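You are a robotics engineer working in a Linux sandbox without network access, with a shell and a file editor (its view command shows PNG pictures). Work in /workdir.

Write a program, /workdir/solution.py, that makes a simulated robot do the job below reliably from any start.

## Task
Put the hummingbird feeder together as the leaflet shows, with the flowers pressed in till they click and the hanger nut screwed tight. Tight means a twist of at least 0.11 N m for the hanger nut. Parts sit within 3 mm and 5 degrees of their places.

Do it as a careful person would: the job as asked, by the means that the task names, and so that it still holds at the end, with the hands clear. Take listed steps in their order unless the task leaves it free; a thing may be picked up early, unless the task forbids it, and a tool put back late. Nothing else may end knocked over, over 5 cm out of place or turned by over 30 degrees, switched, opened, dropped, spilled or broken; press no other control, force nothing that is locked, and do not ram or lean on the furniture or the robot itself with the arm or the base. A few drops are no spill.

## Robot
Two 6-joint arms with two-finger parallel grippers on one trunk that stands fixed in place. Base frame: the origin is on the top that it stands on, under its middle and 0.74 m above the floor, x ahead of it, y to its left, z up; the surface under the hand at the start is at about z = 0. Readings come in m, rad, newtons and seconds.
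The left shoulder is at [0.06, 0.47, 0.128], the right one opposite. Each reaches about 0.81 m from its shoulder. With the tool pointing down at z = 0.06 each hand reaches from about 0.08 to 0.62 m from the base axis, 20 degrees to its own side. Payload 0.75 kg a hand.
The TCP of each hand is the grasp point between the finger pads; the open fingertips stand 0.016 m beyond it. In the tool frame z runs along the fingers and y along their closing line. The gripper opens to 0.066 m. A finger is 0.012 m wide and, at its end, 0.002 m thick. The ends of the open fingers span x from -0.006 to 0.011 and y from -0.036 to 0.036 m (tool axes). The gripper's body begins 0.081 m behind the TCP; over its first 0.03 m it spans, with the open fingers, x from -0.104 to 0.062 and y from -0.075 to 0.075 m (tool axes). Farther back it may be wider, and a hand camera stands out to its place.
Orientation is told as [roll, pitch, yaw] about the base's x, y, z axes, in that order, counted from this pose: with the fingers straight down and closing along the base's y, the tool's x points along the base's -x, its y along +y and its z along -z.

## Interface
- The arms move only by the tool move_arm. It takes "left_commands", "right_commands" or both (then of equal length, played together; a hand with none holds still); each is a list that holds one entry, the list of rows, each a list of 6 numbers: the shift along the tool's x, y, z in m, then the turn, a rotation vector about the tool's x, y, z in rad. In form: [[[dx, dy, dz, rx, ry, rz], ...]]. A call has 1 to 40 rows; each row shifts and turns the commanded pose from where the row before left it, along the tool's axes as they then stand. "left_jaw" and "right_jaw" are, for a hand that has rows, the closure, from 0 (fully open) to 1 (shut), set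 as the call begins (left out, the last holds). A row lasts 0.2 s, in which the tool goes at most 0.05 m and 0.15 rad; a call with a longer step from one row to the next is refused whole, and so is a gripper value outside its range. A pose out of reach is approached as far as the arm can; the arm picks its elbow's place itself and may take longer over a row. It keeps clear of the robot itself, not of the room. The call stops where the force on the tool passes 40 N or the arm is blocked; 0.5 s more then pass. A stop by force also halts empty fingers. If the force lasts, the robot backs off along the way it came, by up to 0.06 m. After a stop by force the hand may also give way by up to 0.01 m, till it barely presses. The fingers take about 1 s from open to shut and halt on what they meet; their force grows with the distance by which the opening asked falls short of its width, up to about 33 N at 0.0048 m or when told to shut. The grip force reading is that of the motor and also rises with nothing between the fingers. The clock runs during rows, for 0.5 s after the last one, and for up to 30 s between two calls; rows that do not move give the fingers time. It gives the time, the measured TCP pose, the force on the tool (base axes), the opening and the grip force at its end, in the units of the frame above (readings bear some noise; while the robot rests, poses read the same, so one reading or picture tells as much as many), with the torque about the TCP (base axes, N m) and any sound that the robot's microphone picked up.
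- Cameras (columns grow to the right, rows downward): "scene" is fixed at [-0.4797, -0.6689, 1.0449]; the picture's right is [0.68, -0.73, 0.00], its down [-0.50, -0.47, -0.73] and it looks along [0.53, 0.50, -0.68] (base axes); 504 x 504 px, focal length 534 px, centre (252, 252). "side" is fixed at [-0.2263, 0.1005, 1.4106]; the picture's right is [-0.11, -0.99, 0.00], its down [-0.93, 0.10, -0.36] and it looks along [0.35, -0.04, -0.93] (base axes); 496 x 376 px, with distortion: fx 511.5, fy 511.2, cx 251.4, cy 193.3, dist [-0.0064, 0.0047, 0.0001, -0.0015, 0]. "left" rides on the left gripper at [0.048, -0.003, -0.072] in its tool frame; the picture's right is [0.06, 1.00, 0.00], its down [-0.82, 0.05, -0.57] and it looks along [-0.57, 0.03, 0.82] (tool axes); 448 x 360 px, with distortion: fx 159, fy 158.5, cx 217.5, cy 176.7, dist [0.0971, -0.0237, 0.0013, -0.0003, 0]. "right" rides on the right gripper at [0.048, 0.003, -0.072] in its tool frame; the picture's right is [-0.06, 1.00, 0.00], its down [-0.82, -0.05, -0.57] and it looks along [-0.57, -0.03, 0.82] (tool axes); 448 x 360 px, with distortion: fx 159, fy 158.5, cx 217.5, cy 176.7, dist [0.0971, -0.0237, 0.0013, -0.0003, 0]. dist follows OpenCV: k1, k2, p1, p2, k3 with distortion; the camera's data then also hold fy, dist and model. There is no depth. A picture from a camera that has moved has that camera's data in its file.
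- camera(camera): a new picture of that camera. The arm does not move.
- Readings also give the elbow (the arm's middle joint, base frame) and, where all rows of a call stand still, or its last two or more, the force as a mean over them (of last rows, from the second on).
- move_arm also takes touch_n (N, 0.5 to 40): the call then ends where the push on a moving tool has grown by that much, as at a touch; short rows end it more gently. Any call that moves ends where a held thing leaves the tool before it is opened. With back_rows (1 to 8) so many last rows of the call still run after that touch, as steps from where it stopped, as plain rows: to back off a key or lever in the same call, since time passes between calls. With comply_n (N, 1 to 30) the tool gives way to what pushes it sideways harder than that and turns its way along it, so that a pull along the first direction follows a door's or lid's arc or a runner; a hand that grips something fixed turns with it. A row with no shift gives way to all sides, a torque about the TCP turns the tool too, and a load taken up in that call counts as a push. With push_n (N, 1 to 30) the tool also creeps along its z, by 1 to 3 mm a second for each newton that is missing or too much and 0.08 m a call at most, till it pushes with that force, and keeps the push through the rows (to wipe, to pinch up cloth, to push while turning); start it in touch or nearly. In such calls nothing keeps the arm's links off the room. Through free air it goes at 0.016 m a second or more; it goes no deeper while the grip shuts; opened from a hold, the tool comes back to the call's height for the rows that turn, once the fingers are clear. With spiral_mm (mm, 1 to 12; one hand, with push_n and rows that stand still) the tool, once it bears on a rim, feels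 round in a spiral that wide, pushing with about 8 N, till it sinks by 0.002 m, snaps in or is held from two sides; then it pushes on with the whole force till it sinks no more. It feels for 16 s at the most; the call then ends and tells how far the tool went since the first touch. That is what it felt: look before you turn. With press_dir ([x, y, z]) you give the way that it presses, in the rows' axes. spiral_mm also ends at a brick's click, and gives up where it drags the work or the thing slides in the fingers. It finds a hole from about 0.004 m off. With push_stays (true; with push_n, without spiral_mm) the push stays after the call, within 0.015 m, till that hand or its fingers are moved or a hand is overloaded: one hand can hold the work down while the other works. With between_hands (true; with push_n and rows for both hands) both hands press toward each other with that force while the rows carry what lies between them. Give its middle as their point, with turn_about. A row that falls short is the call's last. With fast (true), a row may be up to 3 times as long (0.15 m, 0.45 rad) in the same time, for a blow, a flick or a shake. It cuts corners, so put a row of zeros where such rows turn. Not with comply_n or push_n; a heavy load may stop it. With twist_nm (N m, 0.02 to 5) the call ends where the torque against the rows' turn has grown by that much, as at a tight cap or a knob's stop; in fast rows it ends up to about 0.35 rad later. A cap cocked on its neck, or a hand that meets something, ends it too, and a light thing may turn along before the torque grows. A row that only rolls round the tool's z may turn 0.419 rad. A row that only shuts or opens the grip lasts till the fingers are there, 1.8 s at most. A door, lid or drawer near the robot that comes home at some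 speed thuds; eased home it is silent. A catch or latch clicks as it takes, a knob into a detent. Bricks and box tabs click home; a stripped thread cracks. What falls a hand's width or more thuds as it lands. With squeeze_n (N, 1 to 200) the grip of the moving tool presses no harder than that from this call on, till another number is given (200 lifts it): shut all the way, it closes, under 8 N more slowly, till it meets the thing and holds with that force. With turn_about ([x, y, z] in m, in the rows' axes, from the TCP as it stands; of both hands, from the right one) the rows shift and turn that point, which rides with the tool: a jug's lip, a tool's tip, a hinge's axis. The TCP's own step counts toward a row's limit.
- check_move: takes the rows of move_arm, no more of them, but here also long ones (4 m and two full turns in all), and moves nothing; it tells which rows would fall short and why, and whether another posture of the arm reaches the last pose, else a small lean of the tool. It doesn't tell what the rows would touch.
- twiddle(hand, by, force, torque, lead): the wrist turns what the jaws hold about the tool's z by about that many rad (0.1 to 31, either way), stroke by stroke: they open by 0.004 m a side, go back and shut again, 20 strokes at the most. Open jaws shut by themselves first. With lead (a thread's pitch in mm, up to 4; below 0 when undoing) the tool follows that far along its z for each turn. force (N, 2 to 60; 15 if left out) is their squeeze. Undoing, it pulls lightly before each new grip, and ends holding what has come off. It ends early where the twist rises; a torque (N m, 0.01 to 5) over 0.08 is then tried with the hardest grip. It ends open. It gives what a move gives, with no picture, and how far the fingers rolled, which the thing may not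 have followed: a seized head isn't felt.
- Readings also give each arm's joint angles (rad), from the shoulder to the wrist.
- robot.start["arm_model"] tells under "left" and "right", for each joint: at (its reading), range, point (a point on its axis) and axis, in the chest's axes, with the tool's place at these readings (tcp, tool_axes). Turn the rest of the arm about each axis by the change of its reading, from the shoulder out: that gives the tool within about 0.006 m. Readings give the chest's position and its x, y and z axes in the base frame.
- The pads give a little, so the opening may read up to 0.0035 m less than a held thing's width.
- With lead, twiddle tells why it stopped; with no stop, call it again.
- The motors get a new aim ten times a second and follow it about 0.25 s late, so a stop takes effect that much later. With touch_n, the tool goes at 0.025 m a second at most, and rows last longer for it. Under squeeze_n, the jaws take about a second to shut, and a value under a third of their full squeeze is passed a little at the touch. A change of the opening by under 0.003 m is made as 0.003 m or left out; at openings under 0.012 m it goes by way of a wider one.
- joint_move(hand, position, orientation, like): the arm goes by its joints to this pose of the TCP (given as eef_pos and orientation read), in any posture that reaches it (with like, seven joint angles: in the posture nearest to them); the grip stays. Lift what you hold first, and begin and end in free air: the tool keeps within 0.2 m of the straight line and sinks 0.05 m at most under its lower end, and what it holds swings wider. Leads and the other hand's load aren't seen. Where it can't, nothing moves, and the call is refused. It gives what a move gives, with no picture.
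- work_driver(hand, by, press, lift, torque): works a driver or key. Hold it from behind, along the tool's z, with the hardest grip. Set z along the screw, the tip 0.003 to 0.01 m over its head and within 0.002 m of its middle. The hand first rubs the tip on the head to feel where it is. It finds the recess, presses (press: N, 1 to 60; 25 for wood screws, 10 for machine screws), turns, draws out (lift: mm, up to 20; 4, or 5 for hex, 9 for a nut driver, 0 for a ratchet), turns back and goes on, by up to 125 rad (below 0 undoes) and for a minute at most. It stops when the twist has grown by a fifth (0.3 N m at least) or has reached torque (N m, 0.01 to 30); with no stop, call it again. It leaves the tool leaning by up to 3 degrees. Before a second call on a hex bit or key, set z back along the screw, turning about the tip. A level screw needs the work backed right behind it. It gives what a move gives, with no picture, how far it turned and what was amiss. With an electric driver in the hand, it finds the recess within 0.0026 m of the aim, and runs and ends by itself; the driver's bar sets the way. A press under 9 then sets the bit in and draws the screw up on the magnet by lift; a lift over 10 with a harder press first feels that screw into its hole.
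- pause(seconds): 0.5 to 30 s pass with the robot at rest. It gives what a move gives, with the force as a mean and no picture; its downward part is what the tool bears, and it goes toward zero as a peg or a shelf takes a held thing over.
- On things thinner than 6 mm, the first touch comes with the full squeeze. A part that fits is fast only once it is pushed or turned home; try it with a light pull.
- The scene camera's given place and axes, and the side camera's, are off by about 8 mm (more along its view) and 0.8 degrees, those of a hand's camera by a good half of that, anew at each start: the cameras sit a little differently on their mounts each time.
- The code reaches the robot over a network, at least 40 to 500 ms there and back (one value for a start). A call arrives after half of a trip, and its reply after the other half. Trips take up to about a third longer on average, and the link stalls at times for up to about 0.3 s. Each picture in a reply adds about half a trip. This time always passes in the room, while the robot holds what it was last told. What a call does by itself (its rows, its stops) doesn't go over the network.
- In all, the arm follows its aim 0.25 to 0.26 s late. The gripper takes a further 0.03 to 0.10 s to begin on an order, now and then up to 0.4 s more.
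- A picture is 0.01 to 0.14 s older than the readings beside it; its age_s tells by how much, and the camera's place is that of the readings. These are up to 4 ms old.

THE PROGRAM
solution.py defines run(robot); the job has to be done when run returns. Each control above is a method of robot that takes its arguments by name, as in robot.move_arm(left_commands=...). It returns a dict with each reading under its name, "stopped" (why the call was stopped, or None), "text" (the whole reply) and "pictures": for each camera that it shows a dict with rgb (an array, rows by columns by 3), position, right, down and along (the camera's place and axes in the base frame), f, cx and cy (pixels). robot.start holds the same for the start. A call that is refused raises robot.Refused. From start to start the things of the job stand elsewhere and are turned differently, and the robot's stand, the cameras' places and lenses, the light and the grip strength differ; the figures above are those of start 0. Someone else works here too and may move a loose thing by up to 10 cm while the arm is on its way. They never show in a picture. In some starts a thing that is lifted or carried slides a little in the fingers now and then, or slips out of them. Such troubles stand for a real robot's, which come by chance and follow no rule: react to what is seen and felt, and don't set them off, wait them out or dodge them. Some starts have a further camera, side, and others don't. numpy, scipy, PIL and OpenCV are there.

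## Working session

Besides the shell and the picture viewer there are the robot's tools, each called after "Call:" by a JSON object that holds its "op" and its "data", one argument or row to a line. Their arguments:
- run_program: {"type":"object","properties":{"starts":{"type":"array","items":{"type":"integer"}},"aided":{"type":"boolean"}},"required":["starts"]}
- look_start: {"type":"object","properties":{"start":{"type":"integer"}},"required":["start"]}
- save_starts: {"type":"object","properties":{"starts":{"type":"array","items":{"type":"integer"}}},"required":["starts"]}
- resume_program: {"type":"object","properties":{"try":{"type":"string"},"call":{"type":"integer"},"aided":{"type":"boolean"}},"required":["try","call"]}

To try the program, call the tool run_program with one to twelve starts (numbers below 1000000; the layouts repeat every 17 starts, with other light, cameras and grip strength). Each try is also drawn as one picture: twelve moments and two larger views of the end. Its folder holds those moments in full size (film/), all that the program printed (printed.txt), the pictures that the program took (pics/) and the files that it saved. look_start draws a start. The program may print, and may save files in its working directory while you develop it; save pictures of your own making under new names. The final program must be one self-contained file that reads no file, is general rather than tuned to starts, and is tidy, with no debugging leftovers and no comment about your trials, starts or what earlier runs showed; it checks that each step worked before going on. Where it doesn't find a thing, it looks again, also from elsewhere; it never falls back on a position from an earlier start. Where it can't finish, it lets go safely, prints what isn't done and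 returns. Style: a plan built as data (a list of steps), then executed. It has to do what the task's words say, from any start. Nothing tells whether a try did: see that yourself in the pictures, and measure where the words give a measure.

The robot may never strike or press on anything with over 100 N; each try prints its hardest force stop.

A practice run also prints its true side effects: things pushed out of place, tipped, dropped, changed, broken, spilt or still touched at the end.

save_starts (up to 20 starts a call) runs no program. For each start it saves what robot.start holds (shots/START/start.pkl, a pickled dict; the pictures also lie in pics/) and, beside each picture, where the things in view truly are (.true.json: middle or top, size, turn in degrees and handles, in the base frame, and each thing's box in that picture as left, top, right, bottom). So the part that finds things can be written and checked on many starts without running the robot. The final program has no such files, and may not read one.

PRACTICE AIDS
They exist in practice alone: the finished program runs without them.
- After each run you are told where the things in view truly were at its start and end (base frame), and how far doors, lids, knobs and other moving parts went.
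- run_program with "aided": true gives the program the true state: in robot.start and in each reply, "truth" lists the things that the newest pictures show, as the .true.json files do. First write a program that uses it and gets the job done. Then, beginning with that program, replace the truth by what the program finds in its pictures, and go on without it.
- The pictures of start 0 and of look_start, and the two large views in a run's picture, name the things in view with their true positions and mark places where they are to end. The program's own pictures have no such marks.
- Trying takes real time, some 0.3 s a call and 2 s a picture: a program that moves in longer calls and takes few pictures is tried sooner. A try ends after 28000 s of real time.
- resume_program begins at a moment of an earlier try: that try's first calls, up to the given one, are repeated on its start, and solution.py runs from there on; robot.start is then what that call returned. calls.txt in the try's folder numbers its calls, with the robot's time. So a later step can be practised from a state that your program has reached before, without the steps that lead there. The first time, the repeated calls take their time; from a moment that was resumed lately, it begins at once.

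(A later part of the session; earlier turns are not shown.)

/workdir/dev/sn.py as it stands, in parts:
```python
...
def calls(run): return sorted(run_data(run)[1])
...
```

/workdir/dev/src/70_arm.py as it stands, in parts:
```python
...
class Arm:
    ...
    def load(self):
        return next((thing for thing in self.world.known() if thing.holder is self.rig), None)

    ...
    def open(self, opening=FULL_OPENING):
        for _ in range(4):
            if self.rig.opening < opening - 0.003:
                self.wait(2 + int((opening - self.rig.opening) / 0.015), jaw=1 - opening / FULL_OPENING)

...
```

Call:
{"op": "run_program", "data": {
  "starts": [158,159,160,161,162,163,164,165,166,167,168,169],
  "aided": false
}}

```text
start 158: the program ran to its end; ended at 1538 s after 921 calls; force stops 0; side effects: none; picture: runs/051_start158/film.png
truly, at the start (base frame, m): feeder basin middle [0.333, 0.029, 0.097], turned -98.0 degrees; feeder cover middle [0.198, 0.243, 0.014], turned 79.0 degrees; nectar tube middle [0.203, 0.453, 0.043], turned -178.0 degrees; tube stopper middle [0.345, 0.458, 0.009], turned -86.0 degrees; rain shade middle [0.496, -0.204, 0.021], turned 88.0 degrees; ant moat middle [0.343, -0.364, 0.011], turned -7.0 degrees; feeding flower middle [0.171, -0.364, 0.013], turned 55.0 degrees; feeding flower middle [0.183, -0.001, 0.013], turned 47.0 degrees; feeding flower middle [0.203, -0.225, 0.013], turned 35.0 degrees; feeding flower middle [0.193, -0.126, 0.013], turned 19.0 degrees; feeding flower middle [0.312, -0.218, 0.013], turned 41.0 degrees; hanger nut middle [0.247, -0.4, 0.014], turned 144.0 degrees; flower rack middle [0.26, -0.185, 0.011], turned -90.0 degrees; leaflet middle [0.619, 0.239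, 0.133], turned -83.0 degrees
truly, at the end (base frame, m): feeder basin middle [0.314, 0.06, 0.097], turned -30.0 degrees; feeder cover middle [0.312, 0.06, 0.032], turned -175.0 degrees; nectar tube middle [0.313, 0.061, 0.073], turned 145.0 degrees; tube stopper middle [0.313, 0.061, 0.117], turned 16.0 degrees; rain shade middle [0.313, 0.061, 0.139], turned 107.0 degrees; ant moat middle [0.313, 0.061, 0.171], turned -154.0 degrees; feeding flower middle [0.359, 0.049, 0.033], turned 35.0 degrees; feeding flower middle [0.281, 0.097, 0.033], turned 119.0 degrees; feeding flower middle [0.337, 0.101, 0.033], turned -27.0 degrees; feeding flower middle [0.316, 0.012, 0.033], turned -142.0 degrees; feeding flower middle [0.268, 0.042, 0.033], turned -108.0 degrees; hanger nut middle [0.313, 0.061, 0.2], turned -74.0 degrees
Setback: the right hand met something
The feeder is put together.

start 159: the program ran to its end; ended at 1104 s after 824 calls; force stops 0; side effects: none; picture: runs/051_start159/film.png
truly, at the start (base frame, m): feeder basin middle [0.251, -0.03, 0.097], turned -86.0 degrees; feeder cover middle [0.215, 0.181, 0.014], turned -88.0 degrees; nectar tube middle [0.045, 0.14, 0.043], turned 150.0 degrees; tube stopper middle [0.129, 0.339, 0.009], turned -43.0 degrees; rain shade middle [0.439, -0.259, 0.021], turned -99.0 degrees; ant moat middle [0.408, -0.395, 0.011], turned 24.0 degrees; feeding flower middle [0.119, -0.065, 0.013], turned -6.0 degrees; feeding flower middle [0.301, -0.405, 0.013], turned -70.0 degrees; feeding flower middle [0.066, -0.206, 0.013], turned 16.0 degrees; feeding flower middle [0.071, -0.318, 0.013], turned -64.0 degrees; feeding flower middle [0.308, -0.48, 0.013], turned 123.0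 degrees; hanger nut middle [0.001, -0.305, 0.014], turned -3.0 degrees; leaflet middle [0.496, 0.145, 0.133], turned -91.0 degrees; flower rack middle [0.16, -0.235, 0.011], turned -90.0 degrees
truly, at the end (base frame, m): feeder basin middle [0.25, -0.034, 0.097], turned -103.0 degrees; feeder cover middle [0.25, -0.032, 0.032], turned -101.0 degrees; nectar tube middle [0.25, -0.032, 0.073], turned 102.0 degrees; tube stopper middle [0.25, -0.033, 0.117], turned 7.0 degrees; rain shade middle [0.25, -0.034, 0.139], turned -74.0 degrees; ant moat middle [0.25, -0.033, 0.171], turned -85.0 degrees; feeding flower middle [0.274, 0.01, 0.033], turned 14.0 degrees; feeding flower middle [0.218, 0.003, 0.033], turned -49.0 degrees; feeding flower middle [0.256, -0.08, 0.033], turned -45.0 degrees; feeding flower middle [0.206, -0.052, 0.033], turned 45.0 degrees; feeding flower middle [0.297, -0.042, 0.033], turned 61.0 degrees; hanger nut middle [0.25, -0.033, 0.2], turned 53.0 degrees; flower rack middle [0.16, -0.235, 0.011], turned -90.0 degrees
The feeder is put together.

start 160: the program ran to its end; ended at 1157 s after 891 calls; force stops 0; side effects: none; picture: runs/051_start160/film.png
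truly, at the start (base frame, m): feeder basin middle [0.37, 0.02, 0.097], turned -95.0 degrees; feeder cover middle [0.439, 0.382, 0.014], turned -1.0 degrees; nectar tube middle [0.398, 0.229, 0.043], turned -170.0 degrees; tube stopper middle [0.269, 0.39, 0.009], turned -156.0 degrees; rain shade middle [0.457, -0.182, 0.021], turned 89.0 degrees; ant moat middle [0.275, -0.33, 0.011], turned 90.0 degrees; feeding flower middle [0.12, -0.224, 0.013], turned 36.0 degrees; feeding flower middle [0.269, -0.254, 0.013], turned -105.0 degrees; feeding flower middle [0.217, -0.392, 0.013], turned -69.0 degrees; feeding flower middle [0.207, -0.002, 0.013], turned -2.0 degrees; feeding flower middle [0.454, -0.316, 0.013], turned 66.0 degrees; hanger nut middle [0.346, -0.449, 0.014], turned -56.0 degrees; flower rack middle [0.202, -0.173, 0.011], turned -75.0 degrees; leaflet middle [0.644, 0.142, 0.133], turned -88.0 degrees
truly, at the end (base frame, m): feeder basin middle [0.358, 0.101, 0.097], turned 176.0 degrees; feeder cover middle [0.358, 0.1, 0.032], turned -112.0 degrees; nectar tube middle [0.358, 0.1, 0.073], turned 140.0 degrees; tube stopper middle [0.358, 0.101, 0.117], turned -85.0 degrees; rain shade middle [0.358, 0.101, 0.139], turned 66.0 degrees; ant moat middle [0.358, 0.101, 0.171], turned -7.0 degrees; feeding flower middle [0.389, 0.137, 0.033], turned -164.0 degrees; feeding flower middle [0.311, 0.089, 0.033], turned 75.0 degrees; feeding flower middle [0.354, 0.052, 0.033], turned -130.0 degrees; feeding flower middle [0.402, 0.082, 0.033], turned -59.0 degrees; feeding flower middle [0.333, 0.141, 0.033], turned -166.0 degrees; hanger nut middle [0.359, 0.101, 0.2], turned 114.0 degrees
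The feeder is put together.

start 161: the program ran to its end; ended at 1307 s after 823 calls; force stops 0; side effects: none; picture: runs/051_start161/film.png
truly, at the start (base frame, m): feeder basin middle [0.355, 0.059, 0.097], turned -90.0 degrees; feeder cover middle [0.251, 0.307, 0.014], turned -93.0 degrees; nectar tube middle [0.106, 0.314, 0.043], turned 65.0 degrees; tube stopper middle [0.448, 0.207, 0.009], turned -124.0 degrees; rain shade middle [0.512, -0.173, 0.021], turned -118.0 degrees; ant moat middle [0.472, -0.359, 0.011], turned 119.0 degrees; feeding flower middle [0.194, 0.053, 0.013], turned -4.0 degrees; feeding flower middle [0.481, 0.11, 0.013], turned 12.0 degrees; feeding flower middle [0.327, -0.165, 0.013], turned 76.0 degrees; feeding flower middle [0.219, -0.289, 0.013], turned 108.0 degrees; feeding flower middle [0.175, -0.175, 0.013], turned -100.0 degrees; hanger nut middle [0.302, -0.351, 0.014], turned -141.0 degrees; flower rack middle [0.207, -0.122, 0.011], turned -70.0 degrees; leaflet middle [0.64, 0.293, 0.133], turned -89.0 degrees
truly, at the end (base frame, m): feeder basin middle [0.364, 0.091, 0.097], turned -170.0 degrees; feeder cover middle [0.365, 0.09, 0.032], turned -25.0 degrees; nectar tube middle [0.365, 0.09, 0.073], turned 151.0 degrees; tube stopper middle [0.365, 0.09, 0.117], turned -103.0 degrees; rain shade middle [0.365, 0.09, 0.139], turned -124.0 degrees; ant moat middle [0.365, 0.091, 0.171], turned -127.0 degrees; feeding flower middle [0.33, 0.123, 0.033], turned 173.0 degrees; feeding flower middle [0.412, 0.084, 0.033], turned -69.0 degrees; feeding flower middle [0.323, 0.067, 0.033], turned 6.0 degrees; feeding flower middle [0.374, 0.043, 0.033], turned -33.0 degrees;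 feeding flower middle [0.385, 0.133, 0.033], turned 160.0 degrees; hanger nut middle [0.365, 0.091, 0.2], turned 112.0 degrees
The feeder is put together.

start 162: the program ran to its end; ended at 1208 s after 909 calls; force stops 0; side effects: none; picture: runs/051_start162/film.png
truly, at the start (base frame, m): feeder basin middle [0.376, 0.133, 0.097], turned -90.0 degrees; feeder cover middle [0.228, 0.368, 0.014], turned 97.0 degrees; nectar tube middle [0.314, 0.544, 0.043], turned 180.0 degrees; tube stopper middle [0.363, 0.353, 0.009], turned -120.0 degrees; rain shade middle [0.53, -0.181, 0.021], turned -76.0 degrees; ant moat middle [0.507, -0.012, 0.011], turned -151.0 degrees; feeding flower middle [0.161, 0.04, 0.013], turned -85.0 degrees; feeding flower middle [0.261, -0.27, 0.013], turned -178.0 degrees; feeding flower middle [0.434, -0.028, 0.013], turned 174.0 degrees; feeding flower middle [0.153, -0.241, 0.013], turned 106.0 degrees; feeding flower middle [0.224, 0.093, 0.013], turned 57.0 degrees; hanger nut middle [0.429, -0.347, 0.014], turned -44.0 degrees; flower rack middle [0.227, -0.123, 0.011], turned -102.0 degrees; leaflet middle [0.656, 0.338, 0.133], turned -89.0 degrees
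truly, at the end (base frame, m): feeder basin middle [0.373, 0.14, 0.097], turned -23.0 degrees; feeder cover middle [0.372, 0.14, 0.032], turned -168.0 degrees; nectar tube middle [0.372, 0.139, 0.073], turned -52.0 degrees; tube stopper middle [0.372, 0.139, 0.117], turned -126.0 degrees; rain shade middle [0.372, 0.139, 0.139], turned -74.0 degrees; ant moat middle [0.372, 0.14, 0.171], turned 166.0 degrees; feeding flower middle [0.382, 0.093, 0.033], turned 167.0 degrees; feeding flower middle [0.42, 0.135, 0.033], turned -113.0 degrees; feeding flower middle [0.336, 0.172, 0.033], turned 123.0 degrees; feeding flower middle [0.33, 0.116, 0.033], turned -66.0 degrees; feeding flower middle [0.392, 0.184, 0.033], turned -175.0 degrees; hanger nut middle [0.372, 0.14, 0.2], turned 124.0 degrees
Setback: the flower doesn't go in
The feeder is put together.

start 163: the program ran to its end; ended at 1401 s after 810 calls; force stops 0; side effects: none; picture: runs/051_start163/film.png
truly, at the start (base frame, m): feeder basin middle [0.351, 0.037, 0.097], turned -99.0 degrees; feeder cover middle [0.224, 0.286, 0.014], turned -3.0 degrees; nectar tube middle [0.475, 0.333, 0.043], turned 176.0 degrees; tube stopper middle [0.325, 0.453, 0.009], turned 12.0 degrees; rain shade middle [0.392, -0.18, 0.021], turned 95.0 degrees; ant moat middle [0.168, -0.344, 0.011], turned 53.0 degrees; feeding flower middle [0.177, 0.173, 0.013], turned 7.0 degrees; feeding flower middle [0.201, -0.414, 0.013], turned 99.0 degrees; feeding flower middle [0.209, -0.074, 0.013], turned -24.0 degrees; feeding flower middle [0.27, -0.421, 0.013], turned 92.0 degrees; feeding flower middle [0.511, -0.109, 0.013], turned -74.0 degrees; hanger nut middle [0.096, -0.282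, 0.014], turned 108.0 degrees; flower rack middle [0.26, -0.185, 0.011], turned -90.0 degrees; leaflet middle [0.63, 0.159, 0.133], turned -92.0 degrees
truly, at the end (base frame, m): feeder basin middle [0.337, 0.083, 0.097], turned 74.0 degrees; feeder cover middle [0.337, 0.081, 0.032], turned -69.0 degrees; nectar tube middle [0.336, 0.081, 0.073], turned 126.0 degrees; tube stopper middle [0.336, 0.082, 0.117], turned 119.0 degrees; rain shade middle [0.336, 0.082, 0.139], turned 85.0 degrees; ant moat middle [0.336, 0.082, 0.171], turned 155.0 degrees; feeding flower middle [0.311, 0.041, 0.033], turned -163.0 degrees; feeding flower middle [0.29, 0.093, 0.033], turned -88.0 degrees; feeding flower middle [0.381, 0.099, 0.033], turned 167.0 degrees; feeding flower middle [0.367, 0.044, 0.033], turned 94.0 degrees; feeding flower middle [0.334, 0.129, 0.033], turned 119.0 degrees; hanger nut middle [0.337, 0.082, 0.2], turned -74.0 degrees
The feeder is put together.

start 164: the program ran to its end; ended at 1260 s after 917 calls; force stops 0; side effects: none; picture: runs/051_start164/film.png
truly, at the start (base frame, m): feeder basin middle [0.38, 0.022, 0.097], turned -97.0 degrees; feeder cover middle [0.17, 0.227, 0.014], turned -75.0 degrees; nectar tube middle [0.37, 0.271, 0.043], turned 50.0 degrees; tube stopper middle [0.328, 0.411, 0.009], turned 78.0 degrees; rain shade middle [0.562, -0.252, 0.021], turned 12.0 degrees; ant moat middle [0.364, -0.324, 0.011], turned -164.0 degrees; feeding flower middle [0.225, 0.063, 0.013], turned -82.0 degrees; feeding flower middle [0.349, -0.201, 0.013], turned -49.0 degrees; feeding flower middle [0.187, -0.171, 0.013], turned 50.0 degrees; feeding flower middle [0.307, -0.451, 0.013],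 turned -21.0 degrees; feeding flower middle [0.17, -0.269, 0.009], turned -9.0 degrees; hanger nut middle [0.067, -0.282, 0.014], turned -93.0 degrees; flower rack middle [0.253, -0.206, 0.011], turned -89.0 degrees; leaflet middle [0.624, 0.231, 0.133], turned -86.0 degrees
truly, at the end (base frame, m): feeder basin middle [0.331, 0.106, 0.097], turned 71.0 degrees; feeder cover middle [0.331, 0.104, 0.032], turned 142.0 degrees; nectar tube middle [0.331, 0.104, 0.073], turned 11.0 degrees; tube stopper middle [0.331, 0.104, 0.117], turned -49.0 degrees; rain shade middle [0.33, 0.104, 0.139], turned 23.0 degrees; ant moat middle [0.331, 0.105, 0.171], turned 32.0 degrees; feeding flower middle [0.301, 0.066, 0.033], turned 98.0 degrees; feeding flower middle [0.332, 0.152, 0.033], turned 127.0 degrees; feeding flower middle [0.377, 0.118, 0.033], turned 51.0 degrees; feeding flower middle [0.286, 0.12, 0.033], turned -128.0 degrees; feeding flower middle [0.358, 0.065, 0.033], turned -57.0 degrees; hanger nut middle [0.33, 0.105, 0.2], turned -65.0 degrees
The feeder is put together.

start 165: the program ran to its end; ended at 1796 s after 987 calls; force stops 0; side effects: none; picture: runs/051_start165/film.png
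truly, at the start (base frame, m): feeder basin middle [0.4, 0.06, 0.097], turned -104.0 degrees; feeder cover middle [0.197, 0.31, 0.014], turned -155.0 degrees; nectar tube middle [0.224, 0.071, 0.043], turned 76.0 degrees; tube stopper middle [0.363, 0.341, 0.009], turned 127.0 degrees; rain shade middle [0.415, -0.203, 0.021], turned -41.0 degrees; ant moat middle [0.313, -0.451, 0.011], turned -22.0 degrees; feeding flower middle [0.244, 0.164, 0.013], turned -105.0 degrees; feeding flower middle [0.207, -0.016, 0.013], turned 67.0 degrees; feeding flower middle [0.241, -0.43, 0.013], turned -53.0 degrees; feeding flower middle [0.467, -0.358, 0.013], turned 51.0 degrees; feeding flower middle [0.325, -0.383, 0.013], turned -2.0 degrees; hanger nut middle [0.179, -0.204, 0.014], turned 167.0 degrees; flower rack middle [0.26, -0.185, 0.011], turned -90.0 degrees; leaflet middle [0.637, 0.261, 0.133], turned -89.0 degrees
truly, at the end (base frame, m): feeder basin middle [0.4, 0.136, 0.097], turned -143.0 degrees; feeder cover middle [0.402, 0.137, 0.032], turned -145.0 degrees; nectar tube middle [0.402, 0.138, 0.073], turned 18.0 degrees; rain shade middle [0.401, 0.137, 0.139], turned -52.0 degrees; ant moat middle [0.401, 0.137, 0.171], turned 140.0 degrees; feeding flower middle [0.447, 0.152, 0.033], turned -102.0 degrees; feeding flower middle [0.356, 0.153, 0.033], turned -127.0 degrees; feeding flower middle [0.429, 0.098, 0.033], turned -78.0 degrees; feeding flower middle [0.373, 0.099, 0.033], turned -174.0 degrees; feeding flower middle [0.402, 0.185, 0.033], turned 174.0 degrees; hanger nut middle [0.401, 0.137, 0.2], turned 123.0 degrees
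The feeder is put together.

start 166: the program ran to its end; ended at 1286 s after 811 calls; force stops 0; side effects: none; picture: runs/051_start166/film.png
truly, at the start (base frame, m): feeder basin middle [0.336, -0.05, 0.097], turned -88.0 degrees; feeder cover middle [0.241, 0.206, 0.014], turned -178.0 degrees; nectar tube middle [0.371, 0.099, 0.043], turned -129.0 degrees; tube stopper middle [0.328, 0.406, 0.009], turned -105.0 degrees; rain shade middle [0.375, -0.288, 0.021], turned -172.0 degrees; ant moat middle [0.2, -0.508, 0.011], turned 71.0 degrees; feeding flower middle [0.204, -0.391, 0.013], turned -120.0 degrees; feeding flower middle [0.175, 0.014, 0.013], turned -40.0 degrees; feeding flower middle [0.383, -0.463, 0.013], turned -60.0 degrees; feeding flower middle [0.118, -0.357, 0.013], turned 74.0 degrees; feeding flower middle [0.269, -0.45, 0.013], turned -23.0 degrees; hanger nut middle [0.196, -0.088, 0.014], turned 96.0 degrees; leaflet middle [0.56, 0.065, 0.133], turned -89.0 degrees; flower rack middle [0.21, -0.235, 0.011], turned -90.0 degrees
truly, at the end (base frame, m): feeder basin middle [0.338, -0.065, 0.097], turned -177.0 degrees; feeder cover middle [0.339, -0.066, 0.032], turned -174.0 degrees; nectar tube middle [0.339, -0.065, 0.073], turned -172.0 degrees; tube stopper middle [0.339, -0.065, 0.117], turned 0.0 degrees; rain shade middle [0.339, -0.065, 0.139], turned -180.0 degrees; ant moat middle [0.339, -0.065, 0.171], turned -42.0 degrees; feeding flower middle [0.295, -0.086, 0.033], turned 109.0 degrees; feeding flower middle [0.385, -0.076, 0.033], turned -50.0 degrees; feeding flower middle [0.343, -0.114, 0.033], turned 157.0 degrees; feeding flower middle [0.363, -0.025, 0.033], turned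 66.0 degrees; feeding flower middle [0.307, -0.03, 0.033], turned 49.0 degrees; hanger nut middle [0.339, -0.065, 0.2], turned -142.0 degrees; flower rack middle [0.21, -0.235, 0.011], turned -90.0 degrees
Setback: the basin slipped out of the fingers
The feeder is put together.

start 167: the program ran to its end; ended at 1342 s after 914 calls; force stops 0; side effects: none; picture: runs/051_start167/film.png
truly, at the start (base frame, m): feeder basin middle [0.355, 0.059, 0.097], turned -90.0 degrees; feeder cover middle [0.249, 0.387, 0.014], turned -109.0 degrees; nectar tube middle [0.174, 0.105, 0.043], turned -93.0 degrees; tube stopper middle [0.175, 0.219, 0.009], turned -107.0 degrees; rain shade middle [0.414, -0.165, 0.021], turned -85.0 degrees; ant moat middle [0.443, -0.336, 0.011], turned 32.0 degrees; feeding flower middle [0.164, 0.038, 0.013], turned -19.0 degrees; feeding flower middle [0.483, -0.017, 0.013], turned -157.0 degrees; feeding flower middle [0.27, -0.357, 0.013], turned -131.0 degrees; feeding flower middle [0.367, -0.279, 0.013], turned 13.0 degrees; feeding flower middle [0.181, -0.026, 0.013], turned -131.0 degrees; hanger nut middle [0.049, -0.192, 0.014], turned -43.0 degrees; flower rack middle [0.26, -0.135, 0.011], turned -90.0 degrees; leaflet middle [0.601, 0.264, 0.133], turned -102.0 degrees
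truly, at the end (base frame, m): feeder basin middle [0.353, 0.094, 0.097], turned 80.0 degrees; feeder cover middle [0.354, 0.094, 0.032], turned 75.0 degrees; nectar tube middle [0.355, 0.094, 0.073], turned -152.0 degrees; tube stopper middle [0.354, 0.094, 0.117], turned -94.0 degrees; rain shade middle [0.353, 0.094, 0.139], turned -107.0 degrees; ant moat middle [0.352, 0.094, 0.171], turned 142.0 degrees; feeding flower middle [0.399, 0.111, 0.033], turned 34.0 degrees; feeding flower middle [0.351, 0.142, 0.033], turned 45.0 degrees; feeding flower middle [0.307, 0.106, 0.033], turned 117.0 degrees; feeding flower middle [0.384, 0.057, 0.033], turned 58.0 degrees; feeding flower middle [0.328, 0.053, 0.033], turned 46.0 degrees; hanger nut middle [0.353, 0.094, 0.2], turned 107.0 degrees
Setback: the nut can't be put in its place as it is held
The feeder is put together.

start 168: the program ran to its end; ended at 1263 s after 915 calls; force stops 0; side effects: none; picture: runs/051_start168/film.png
truly, at the start (base frame, m): feeder basin middle [0.34, 0.127, 0.097], turned -98.0 degrees; feeder cover middle [0.372, 0.387, 0.014], turned -44.0 degrees; nectar tube middle [0.224, 0.394, 0.043], turned 136.0 degrees; tube stopper middle [0.116, 0.258, 0.009], turned 10.0 degrees; rain shade middle [0.582, -0.097, 0.021], turned 82.0 degrees; ant moat middle [0.43, -0.242, 0.011], turned 21.0 degrees; feeding flower middle [0.185, 0.149, 0.013], turned -66.0 degrees; feeding flower middle [0.167, -0.121, 0.013], turned -60.0 degrees; feeding flower middle [0.508, 0.023, 0.013], turned 10.0 degrees; feeding flower middle [0.314, -0.203, 0.013], turned -151.0 degrees; feeding flower middle [0.338, -0.143, 0.013], turned -158.0 degrees; hanger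 nut middle [0.101, -0.157, 0.014], turned 104.0 degrees; flower rack middle [0.26, -0.085, 0.011], turned -90.0 degrees; leaflet middle [0.613, 0.328, 0.133], turned -89.0 degrees
truly, at the end (base frame, m): feeder basin middle [0.342, 0.127, 0.097], turned -34.0 degrees; feeder cover middle [0.342, 0.127, 0.032], turned -35.0 degrees; nectar tube middle [0.343, 0.126, 0.073], turned 146.0 degrees; tube stopper middle [0.342, 0.127, 0.117], turned 89.0 degrees; rain shade middle [0.342, 0.127, 0.139], turned 82.0 degrees; ant moat middle [0.342, 0.127, 0.171], turned -27.0 degrees; feeding flower middle [0.313, 0.165, 0.033], turned 41.0 degrees; feeding flower middle [0.37, 0.167, 0.033], turned -76.0 degrees; feeding flower middle [0.344, 0.079, 0.033], turned 163.0 degrees; feeding flower middle [0.297, 0.111, 0.033], turned 80.0 degrees; feeding flower middle [0.388, 0.113, 0.033], turned 115.0 degrees; hanger nut middle [0.341, 0.128, 0.2], turned -69.0 degrees
The feeder is put together.

start 169: the program ran to its end; ended at 1371 s after 998 calls; force stops 0; side effects: none; picture: runs/051_start169/film.png
truly, at the start (base frame, m): feeder basin middle [0.41, 0.121, 0.097], turned -94.0 degrees; feeder cover middle [0.241, 0.33, 0.014], turned 26.0 degrees; nectar tube middle [0.418, 0.279, 0.043], turned -121.0 degrees; tube stopper middle [0.442, 0.459, 0.009], turned -69.0 degrees; rain shade middle [0.5, -0.111, 0.021], turned 97.0 degrees; ant moat middle [0.14, -0.344, 0.011], turned -89.0 degrees; feeding flower middle [0.165, 0.159, 0.013], turned 173.0 degrees; feeding flower middle [0.265, 0.148, 0.013], turned -67.0 degrees; feeding flower middle [0.459, -0.265, 0.013], turned -125.0 degrees; feeding flower middle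 [0.277, -0.33, 0.013], turned 52.0 degrees; feeding flower middle [0.189, -0.061, 0.013], turned -173.0 degrees; hanger nut middle [0.39, -0.301, 0.014], turned -33.0 degrees; flower rack middle [0.26, -0.085, 0.011], turned -90.0 degrees; leaflet middle [0.629, 0.3, 0.133], turned -92.0 degrees
truly, at the end (base frame, m): feeder basin middle [0.392, 0.138, 0.097], turned -176.0 degrees; feeder cover middle [0.393, 0.137, 0.032], turned 114.0 degrees; nectar tube middle [0.393, 0.137, 0.073], turned -163.0 degrees; tube stopper middle [0.393, 0.138, 0.117], turned 73.0 degrees; rain shade middle [0.393, 0.138, 0.139], turned 77.0 degrees; ant moat middle [0.393, 0.138, 0.171], turned 152.0 degrees; feeding flower middle [0.44, 0.127, 0.033], turned 155.0 degrees; feeding flower middle [0.361, 0.173, 0.033], turned -180.0 degrees; feeding flower middle [0.349, 0.118, 0.033], turned -155.0 degrees; feeding flower middle [0.398, 0.089, 0.033], turned 24.0 degrees; feeding flower middle [0.417, 0.179, 0.033], turned -148.0 degrees; hanger nut middle [0.393, 0.138, 0.2], turned 112.0 degrees
The feeder is put together.
```

View /workdir/runs/051_start165/film.png

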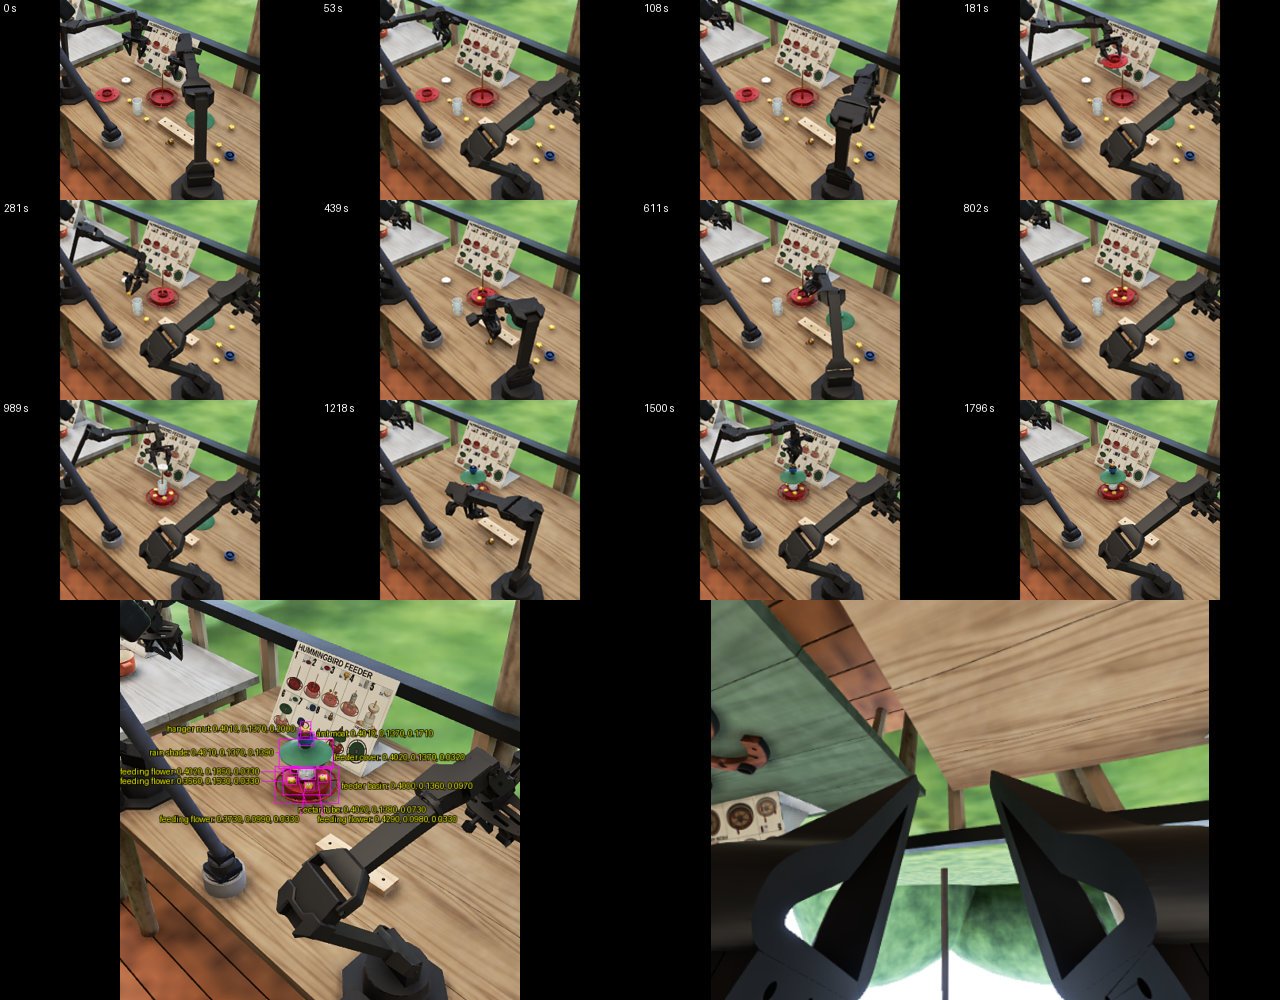

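```bash
cd /workdir; cp solution.py dev/final_051.py; cp -r dev/src dev/src_051; ls runs/051_start158 runs/051_start165/film; head -5 runs/051_start158/calls.txt | cut -c1-300; grep -n -i "stop\|short\|reach\|block" runs/051_start158/calls.txt | cut -c1-300 | head
```

```text
runs/051_start158:
calls.txt
film
film.png
pics
printed.txt
solution.py

runs/051_start165/film:
00_0s.png
01_53s.png
02_108s.png
03_181s.png
04_281s.png
05_439s.png
06_611s.png
07_802s.png
08_989s.png
09_1218s.png
10_1500s.png
11_1796s.png
1 2.4 s move_arm
2 5.3 s move_arm
3 6.4 s joint_move
4 10.9 s move_arm
5 12.0 s joint_move
```

View /workdir/runs/051_start158/film.png

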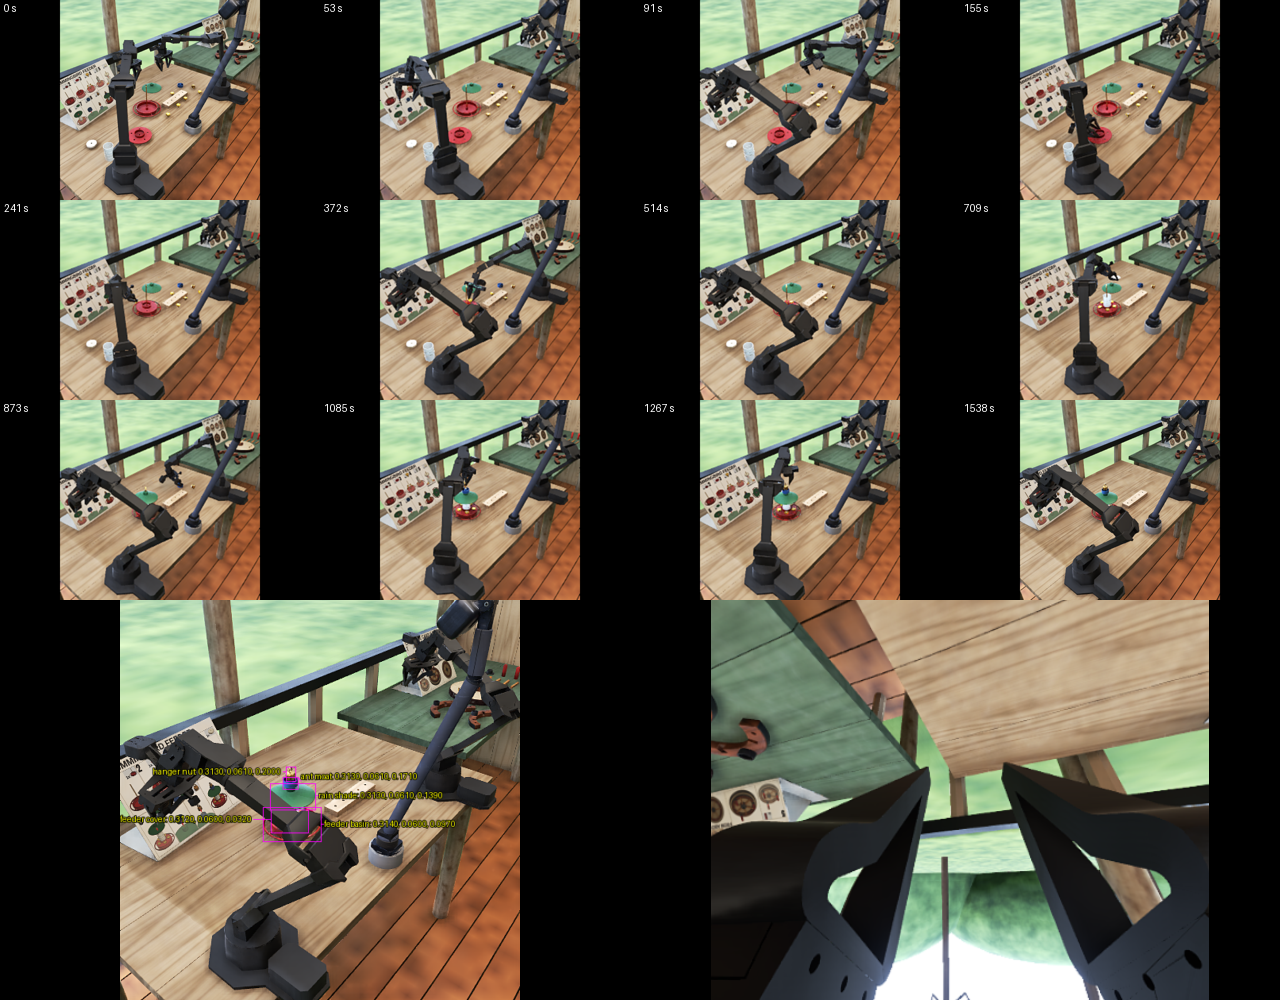

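```bash
cd /workdir; grep -n "joint_move" runs/051_start158/calls.txt; ls runs/051_start158/pics | wc -l; ls runs/051_start158/pics | head -5; cat dev/exp/full.py; cat dev/exp/dbg.py | head -80
```

```text
3:3 6.4 s joint_move
5:5 12.0 s joint_move
532:532 958.5 s joint_move
218
000_left.json
000_left.png
000_right.json
000_right.png
000_scene.json

def mm(v): return np.round(np.asarray(v) * 1e3, 1)
DETAIL = None
def note(*a):
    global DETAIL
    if DETAIL is None: DETAIL = open('detail.txt', 'w') if type(ROBOT.robot).__name__ != 'Replay' else __import__('sys').stdout
    DETAIL.write('#%d ' % ROBOT.n + ' '.join(str(x) for x in a) + '\n'); DETAIL.flush()
def tell(t):
    T = t.local
    if T is None: return t.kind + ' unknown'
    return '%s@%s p%s tilt %.1f az %.0f spin %.1f sup %s' % (t.kind, getattr(t.holder, 'kind', getattr(t.holder, 'hand', 'table')), mm(pos(T)), tilt_of(t.world()) / DEG, azimuth(axis_of(t.world())) / DEG,
        wrap(azimuth(T[:3, 0]), FIFTH) / DEG, t.match and '%.2f/%.2f' % (t.match.support, t.match.view))
def true_of(t):
    c = [o for o in ROBOT.truth or [] if NAME.get(o['name']) == t.kind]
    if not c or not t.known: return ''
    p = apply(t.world(), UP * t.shape.height / 2); o = min(c, key=lambda o: np.linalg.norm(p - o['centre']))
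    return 'TRUE %s foot %s tilt %s' % (mm(o['centre']).astype(int).tolist(), o['foot_top_z'][0], o['tilt'])
def wrap_method(cls, name, after):
    f = getattr(cls, name)
    def g(s, *a, **k):
        r = f(s, *a, **k); after(s, r, *a, **k); return r
    setattr(cls, name, g)
def after_look(a, pic):
    R = a.robot
    if R.file: cv2.imwrite('v%04d_%s.jpg' % (R.n, a.hand), draw(a.world, a.rig, pic)[..., ::-1])
    note('look', a.hand, 'w%.1f' % (a.rig.opening * 1e3), ' '.join('%s%.2f' % (t.kind[:2], t.match.support) for t in a.world.things if t.match), 'MISS', ','.join(t.kind[:2] + '?' * (not t.known) for t in a.world.things if t.misses or not t.known), tell(a.load) + ' ' + true_of(a.load) if a.load else '')
wrap_method(Arm, 'look', after_look)
wrap_method(Job, 'approach', lambda j, r, t, seat: note('APPROACH', tell(t), true_of(t), r[0].hand, 'pitch %.0f' % (np.arctan2(r[1][2, 0], -r[1][2, 2]) / DEG), 'final', getattr(r[2], 'final', r[2]), 'q', r[0].q.round(2)))
wrap_method(Job, 'leave', lambda j, r, arm, t, *a: note('LEFT', tell(t), true_of(t)))
wrap_method(Job, 'put_down', lambda j, r, arm, t, *a: note('PUT', tell(t), true_of(t)))
wrap_method(Job, 'look_round', lambda j, r: note('SURVEY', compare(j.world, ROBOT.start.get('truth') or []), [t.kind for t in j.world.things if not t.sure], {k: mm(pos(f.T)) for k, f in j.world.fixtures.items()}))
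PLAN[0].do = Job.look_round
wrap_method(Job, 'peck', lambda j, r, arm, t, offset, depth: note('  PECK', t.kind, 'aim', mm(offset), 'got', mm(j.over_seat(t) if r is None else r), r is None, 'F', arm.reading('force')))
wrap_method(Job, 'move_feeder', lambda j, r, shift: note('MOVED FEEDER', mm(shift.by), '%.0f' % (shift.spin / DEG), tell(j.world['basin']), true_of(j.world['basin'])))
wrap_method(Job, 'study', lambda j, r, t: note('STUDY', r, tell(t), true_of(t)))
wrap_method(Arm, 'press', lambda a, r, force, point, about=None: note('  press %s' % force, r, mm(apply(a.tool, point)), 'F', a.reading('force')))
_stroke, _roll, ROLLS = Job.stroke, Arm.roll, []
def yaw_of(name): return next((o['yaw'] for o in ROBOT.truth or [] if name in o['name']), np.nan)
class Angle:
    prev, tot = None, 0
    def __call__(s):
        r = yaw_of('nut') - yaw_of('basin')
        if r == r:
            if s.prev is not None: s.tot -= (r - s.prev + 180) % 360 - 180
            s.prev = r
        return int(s.tot)
ANGLE = Angle()
def roll(a, angle):
    v = _roll(a, angle); ROLLS.append('%d:%d/%d(%.0f,%.1f,%.1f)' % (ANGLE(), 1e3 * v, 1e4 * (a.aim[5] - a.q[5]), a.reading('force')[2], 1e3 * pos(a.tool)[2], 1e3 * a.rig.opening)); return v
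Arm.roll = roll
def stroke(J, arm, nut):
    try: return _stroke(J, arm, nut)
    finally: note('STROKE', ' '.join(ROLLS), tell(nut), true_of(nut), yaw_of('basin')); ROLLS.clear()
Job.stroke = stroke
_attempt = attempt
def attempt(action, *arguments):
    def act(*a):
        try: action(*a)
        except Setback as e: note('SETBACK', e, [f.name for f in traceback.extract_tb(e.__traceback__)][1:]); print('#%d' % ROBOT.n, end=' '); raise
    return _attempt(act, *arguments)
_carry_out = carry_out
def carry_out(job, step):
    t0, c0 = time.time(), time.process_time(); r = _carry_out(job, step)
    note('STEP', step.name, r, 't', ROBOT.last.get('time'), 'real %.0f cpu %.0f' % (time.time() - t0, time.process_time() - c0))
    if ROBOT.file: open('cp_%02d.bin' % PLAN.index(step), 'wb').write(freeze(job))
    global JOB; JOB = job
    return r
_run = run
def run(robot):
    global ROBOT
    ROBOT = Recorder(robot); _run(ROBOT); after_run()
def after_run(): pass
def resumed(robot):
    global ROBOT
    ROBOT = robot = Recorder(robot); J = thaw(BLOB, robot)
    return robot, J, J.world
```

```bash
cd /workdir; sed -n 505,536p runs/051_start158/calls.txt | tr '\n' ';'; echo; python3 - <<'E'
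import glob,json,cv2,numpy as np,os
fs=sorted(glob.glob('runs/051_start158/pics/*.png'))
print([os.path.basename(f) for f in fs][-50:])
print(json.load(open(fs[-30][:-4]+'.json')).keys())
E
```

```text
505 902.9 s move_arm;506 904.0 s move_arm;507 905.0 s move_arm;508 906.1 s move_arm;509 907.2 s move_arm;510 909.7 s move_arm;511 911.7 s move_arm;512 912.9 s move_arm;513 913.3 s camera;514 924.5 s move_arm;515 925.6 s move_arm;516 926.0 s camera;517 928.7 s move_arm;518 929.8 s move_arm;519 931.1 s move_arm;520 932.2 s move_arm;521 941.2 s move_arm;522 944.3 s move_arm;523 945.4 s move_arm;524 945.7 s camera;525 948.1 s move_arm;526 950.0 s move_arm;527 951.1 s move_arm;528 953.4 s move_arm;529 955.7 s move_arm;530 956.8 s move_arm;531 957.1 s camera;532 958.5 s joint_move;533 967.4 s move_arm;534 970.8 s move_arm;535 971.9 s move_arm;536 972.3 s camera;
['385_left.png', '410_left.png', '413_left.png', '421_left.png', '426_left.png', '429_left.png', '458_left.png', '462_right.png', '468_right.png', '471_right.png', '475_right.png', '506_right.png', '509_right.png', '518_right.png', '527_right.png', '530_right.png', '541_right.png', '544_right.png', '548_right.png', '567_right.png', '571_right.png', '580_right.png', '587_right.png', '592_right.png', '602_right.png', '608_left.png', '614_left.png', '620_left.png', '628_left.png', '632_left.png', '638_left.png', '642_left.png', '645_left.png', '668_left.png', '684_left.png', '698_left.png', '710_left.png', '725_left.png', '740_left.png', '751_left.png', '763_left.png', '777_left.png', '788_left.png', '799_left.png', '849_left.png', '901_left.png', '954_left.png', '975_left.png', '979_left.png', '984_left.png']
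dict_keys(['position', 'right', 'down', 'along', 'f', 'cx', 'cy', 'fy', 'dist', 'model', 'age_s'])
```

```bash
cd /workdir; python3 - <<'E'
import glob,json,cv2,numpy as np,os
cams=[l.split() for l in open('runs/051_start158/calls.txt') if 'camera' in l]
fs=[f for f in sorted(glob.glob('runs/051_start158/pics/*.png')) if not os.path.basename(f).startswith('000')]
print(len(cams),len(fs))
sel=[(c,f) for c,f in zip(cams,fs) if 495<int(c[0])<560]
ims=[]
for c,f in sel[:9]:
    im=cv2.imread(f); cv2.putText(im,c[0]+' '+c[1]+'s',(5,20),0,0.6,(255,255,255),2); ims.append(im); d=json.load(open(f[:-4]+'.json')); print(c[0],os.path.basename(f),np.round(d['position'],3),np.round(d['along'],2))
while len(ims)%3: ims.append(ims[0]*0)
cv2.imwrite('/tmp/a.png',np.vstack([np.hstack(ims[i:i+3]) for i in range(0,len(ims),3)]))
E
```

```text
105 105
513 567_right.png [0.316 0.032 0.309] [-0.04 -0.09 -1.  ]
516 571_right.png [ 0.179 -0.307  0.087] [ 0.62 -0.74 -0.26]
524 580_right.png [ 0.236 -0.378  0.143] [ 0.27 -0.39 -0.88]
531 587_right.png [ 0.232 -0.377  0.15 ] [ 0.29 -0.37 -0.88]
536 592_right.png [ 0.116 -0.113  0.146] [-0.26 -0.39 -0.88]
545 602_right.png [ 0.112 -0.12   0.148] [-0.28 -0.37 -0.89]
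551 608_left.png [ 0.159 -0.039  0.05 ] [-0.47 -0.88 -0.04]
557 614_left.png [ 0.138 -0.067  0.064] [-0.47 -0.88 -0.07]
```

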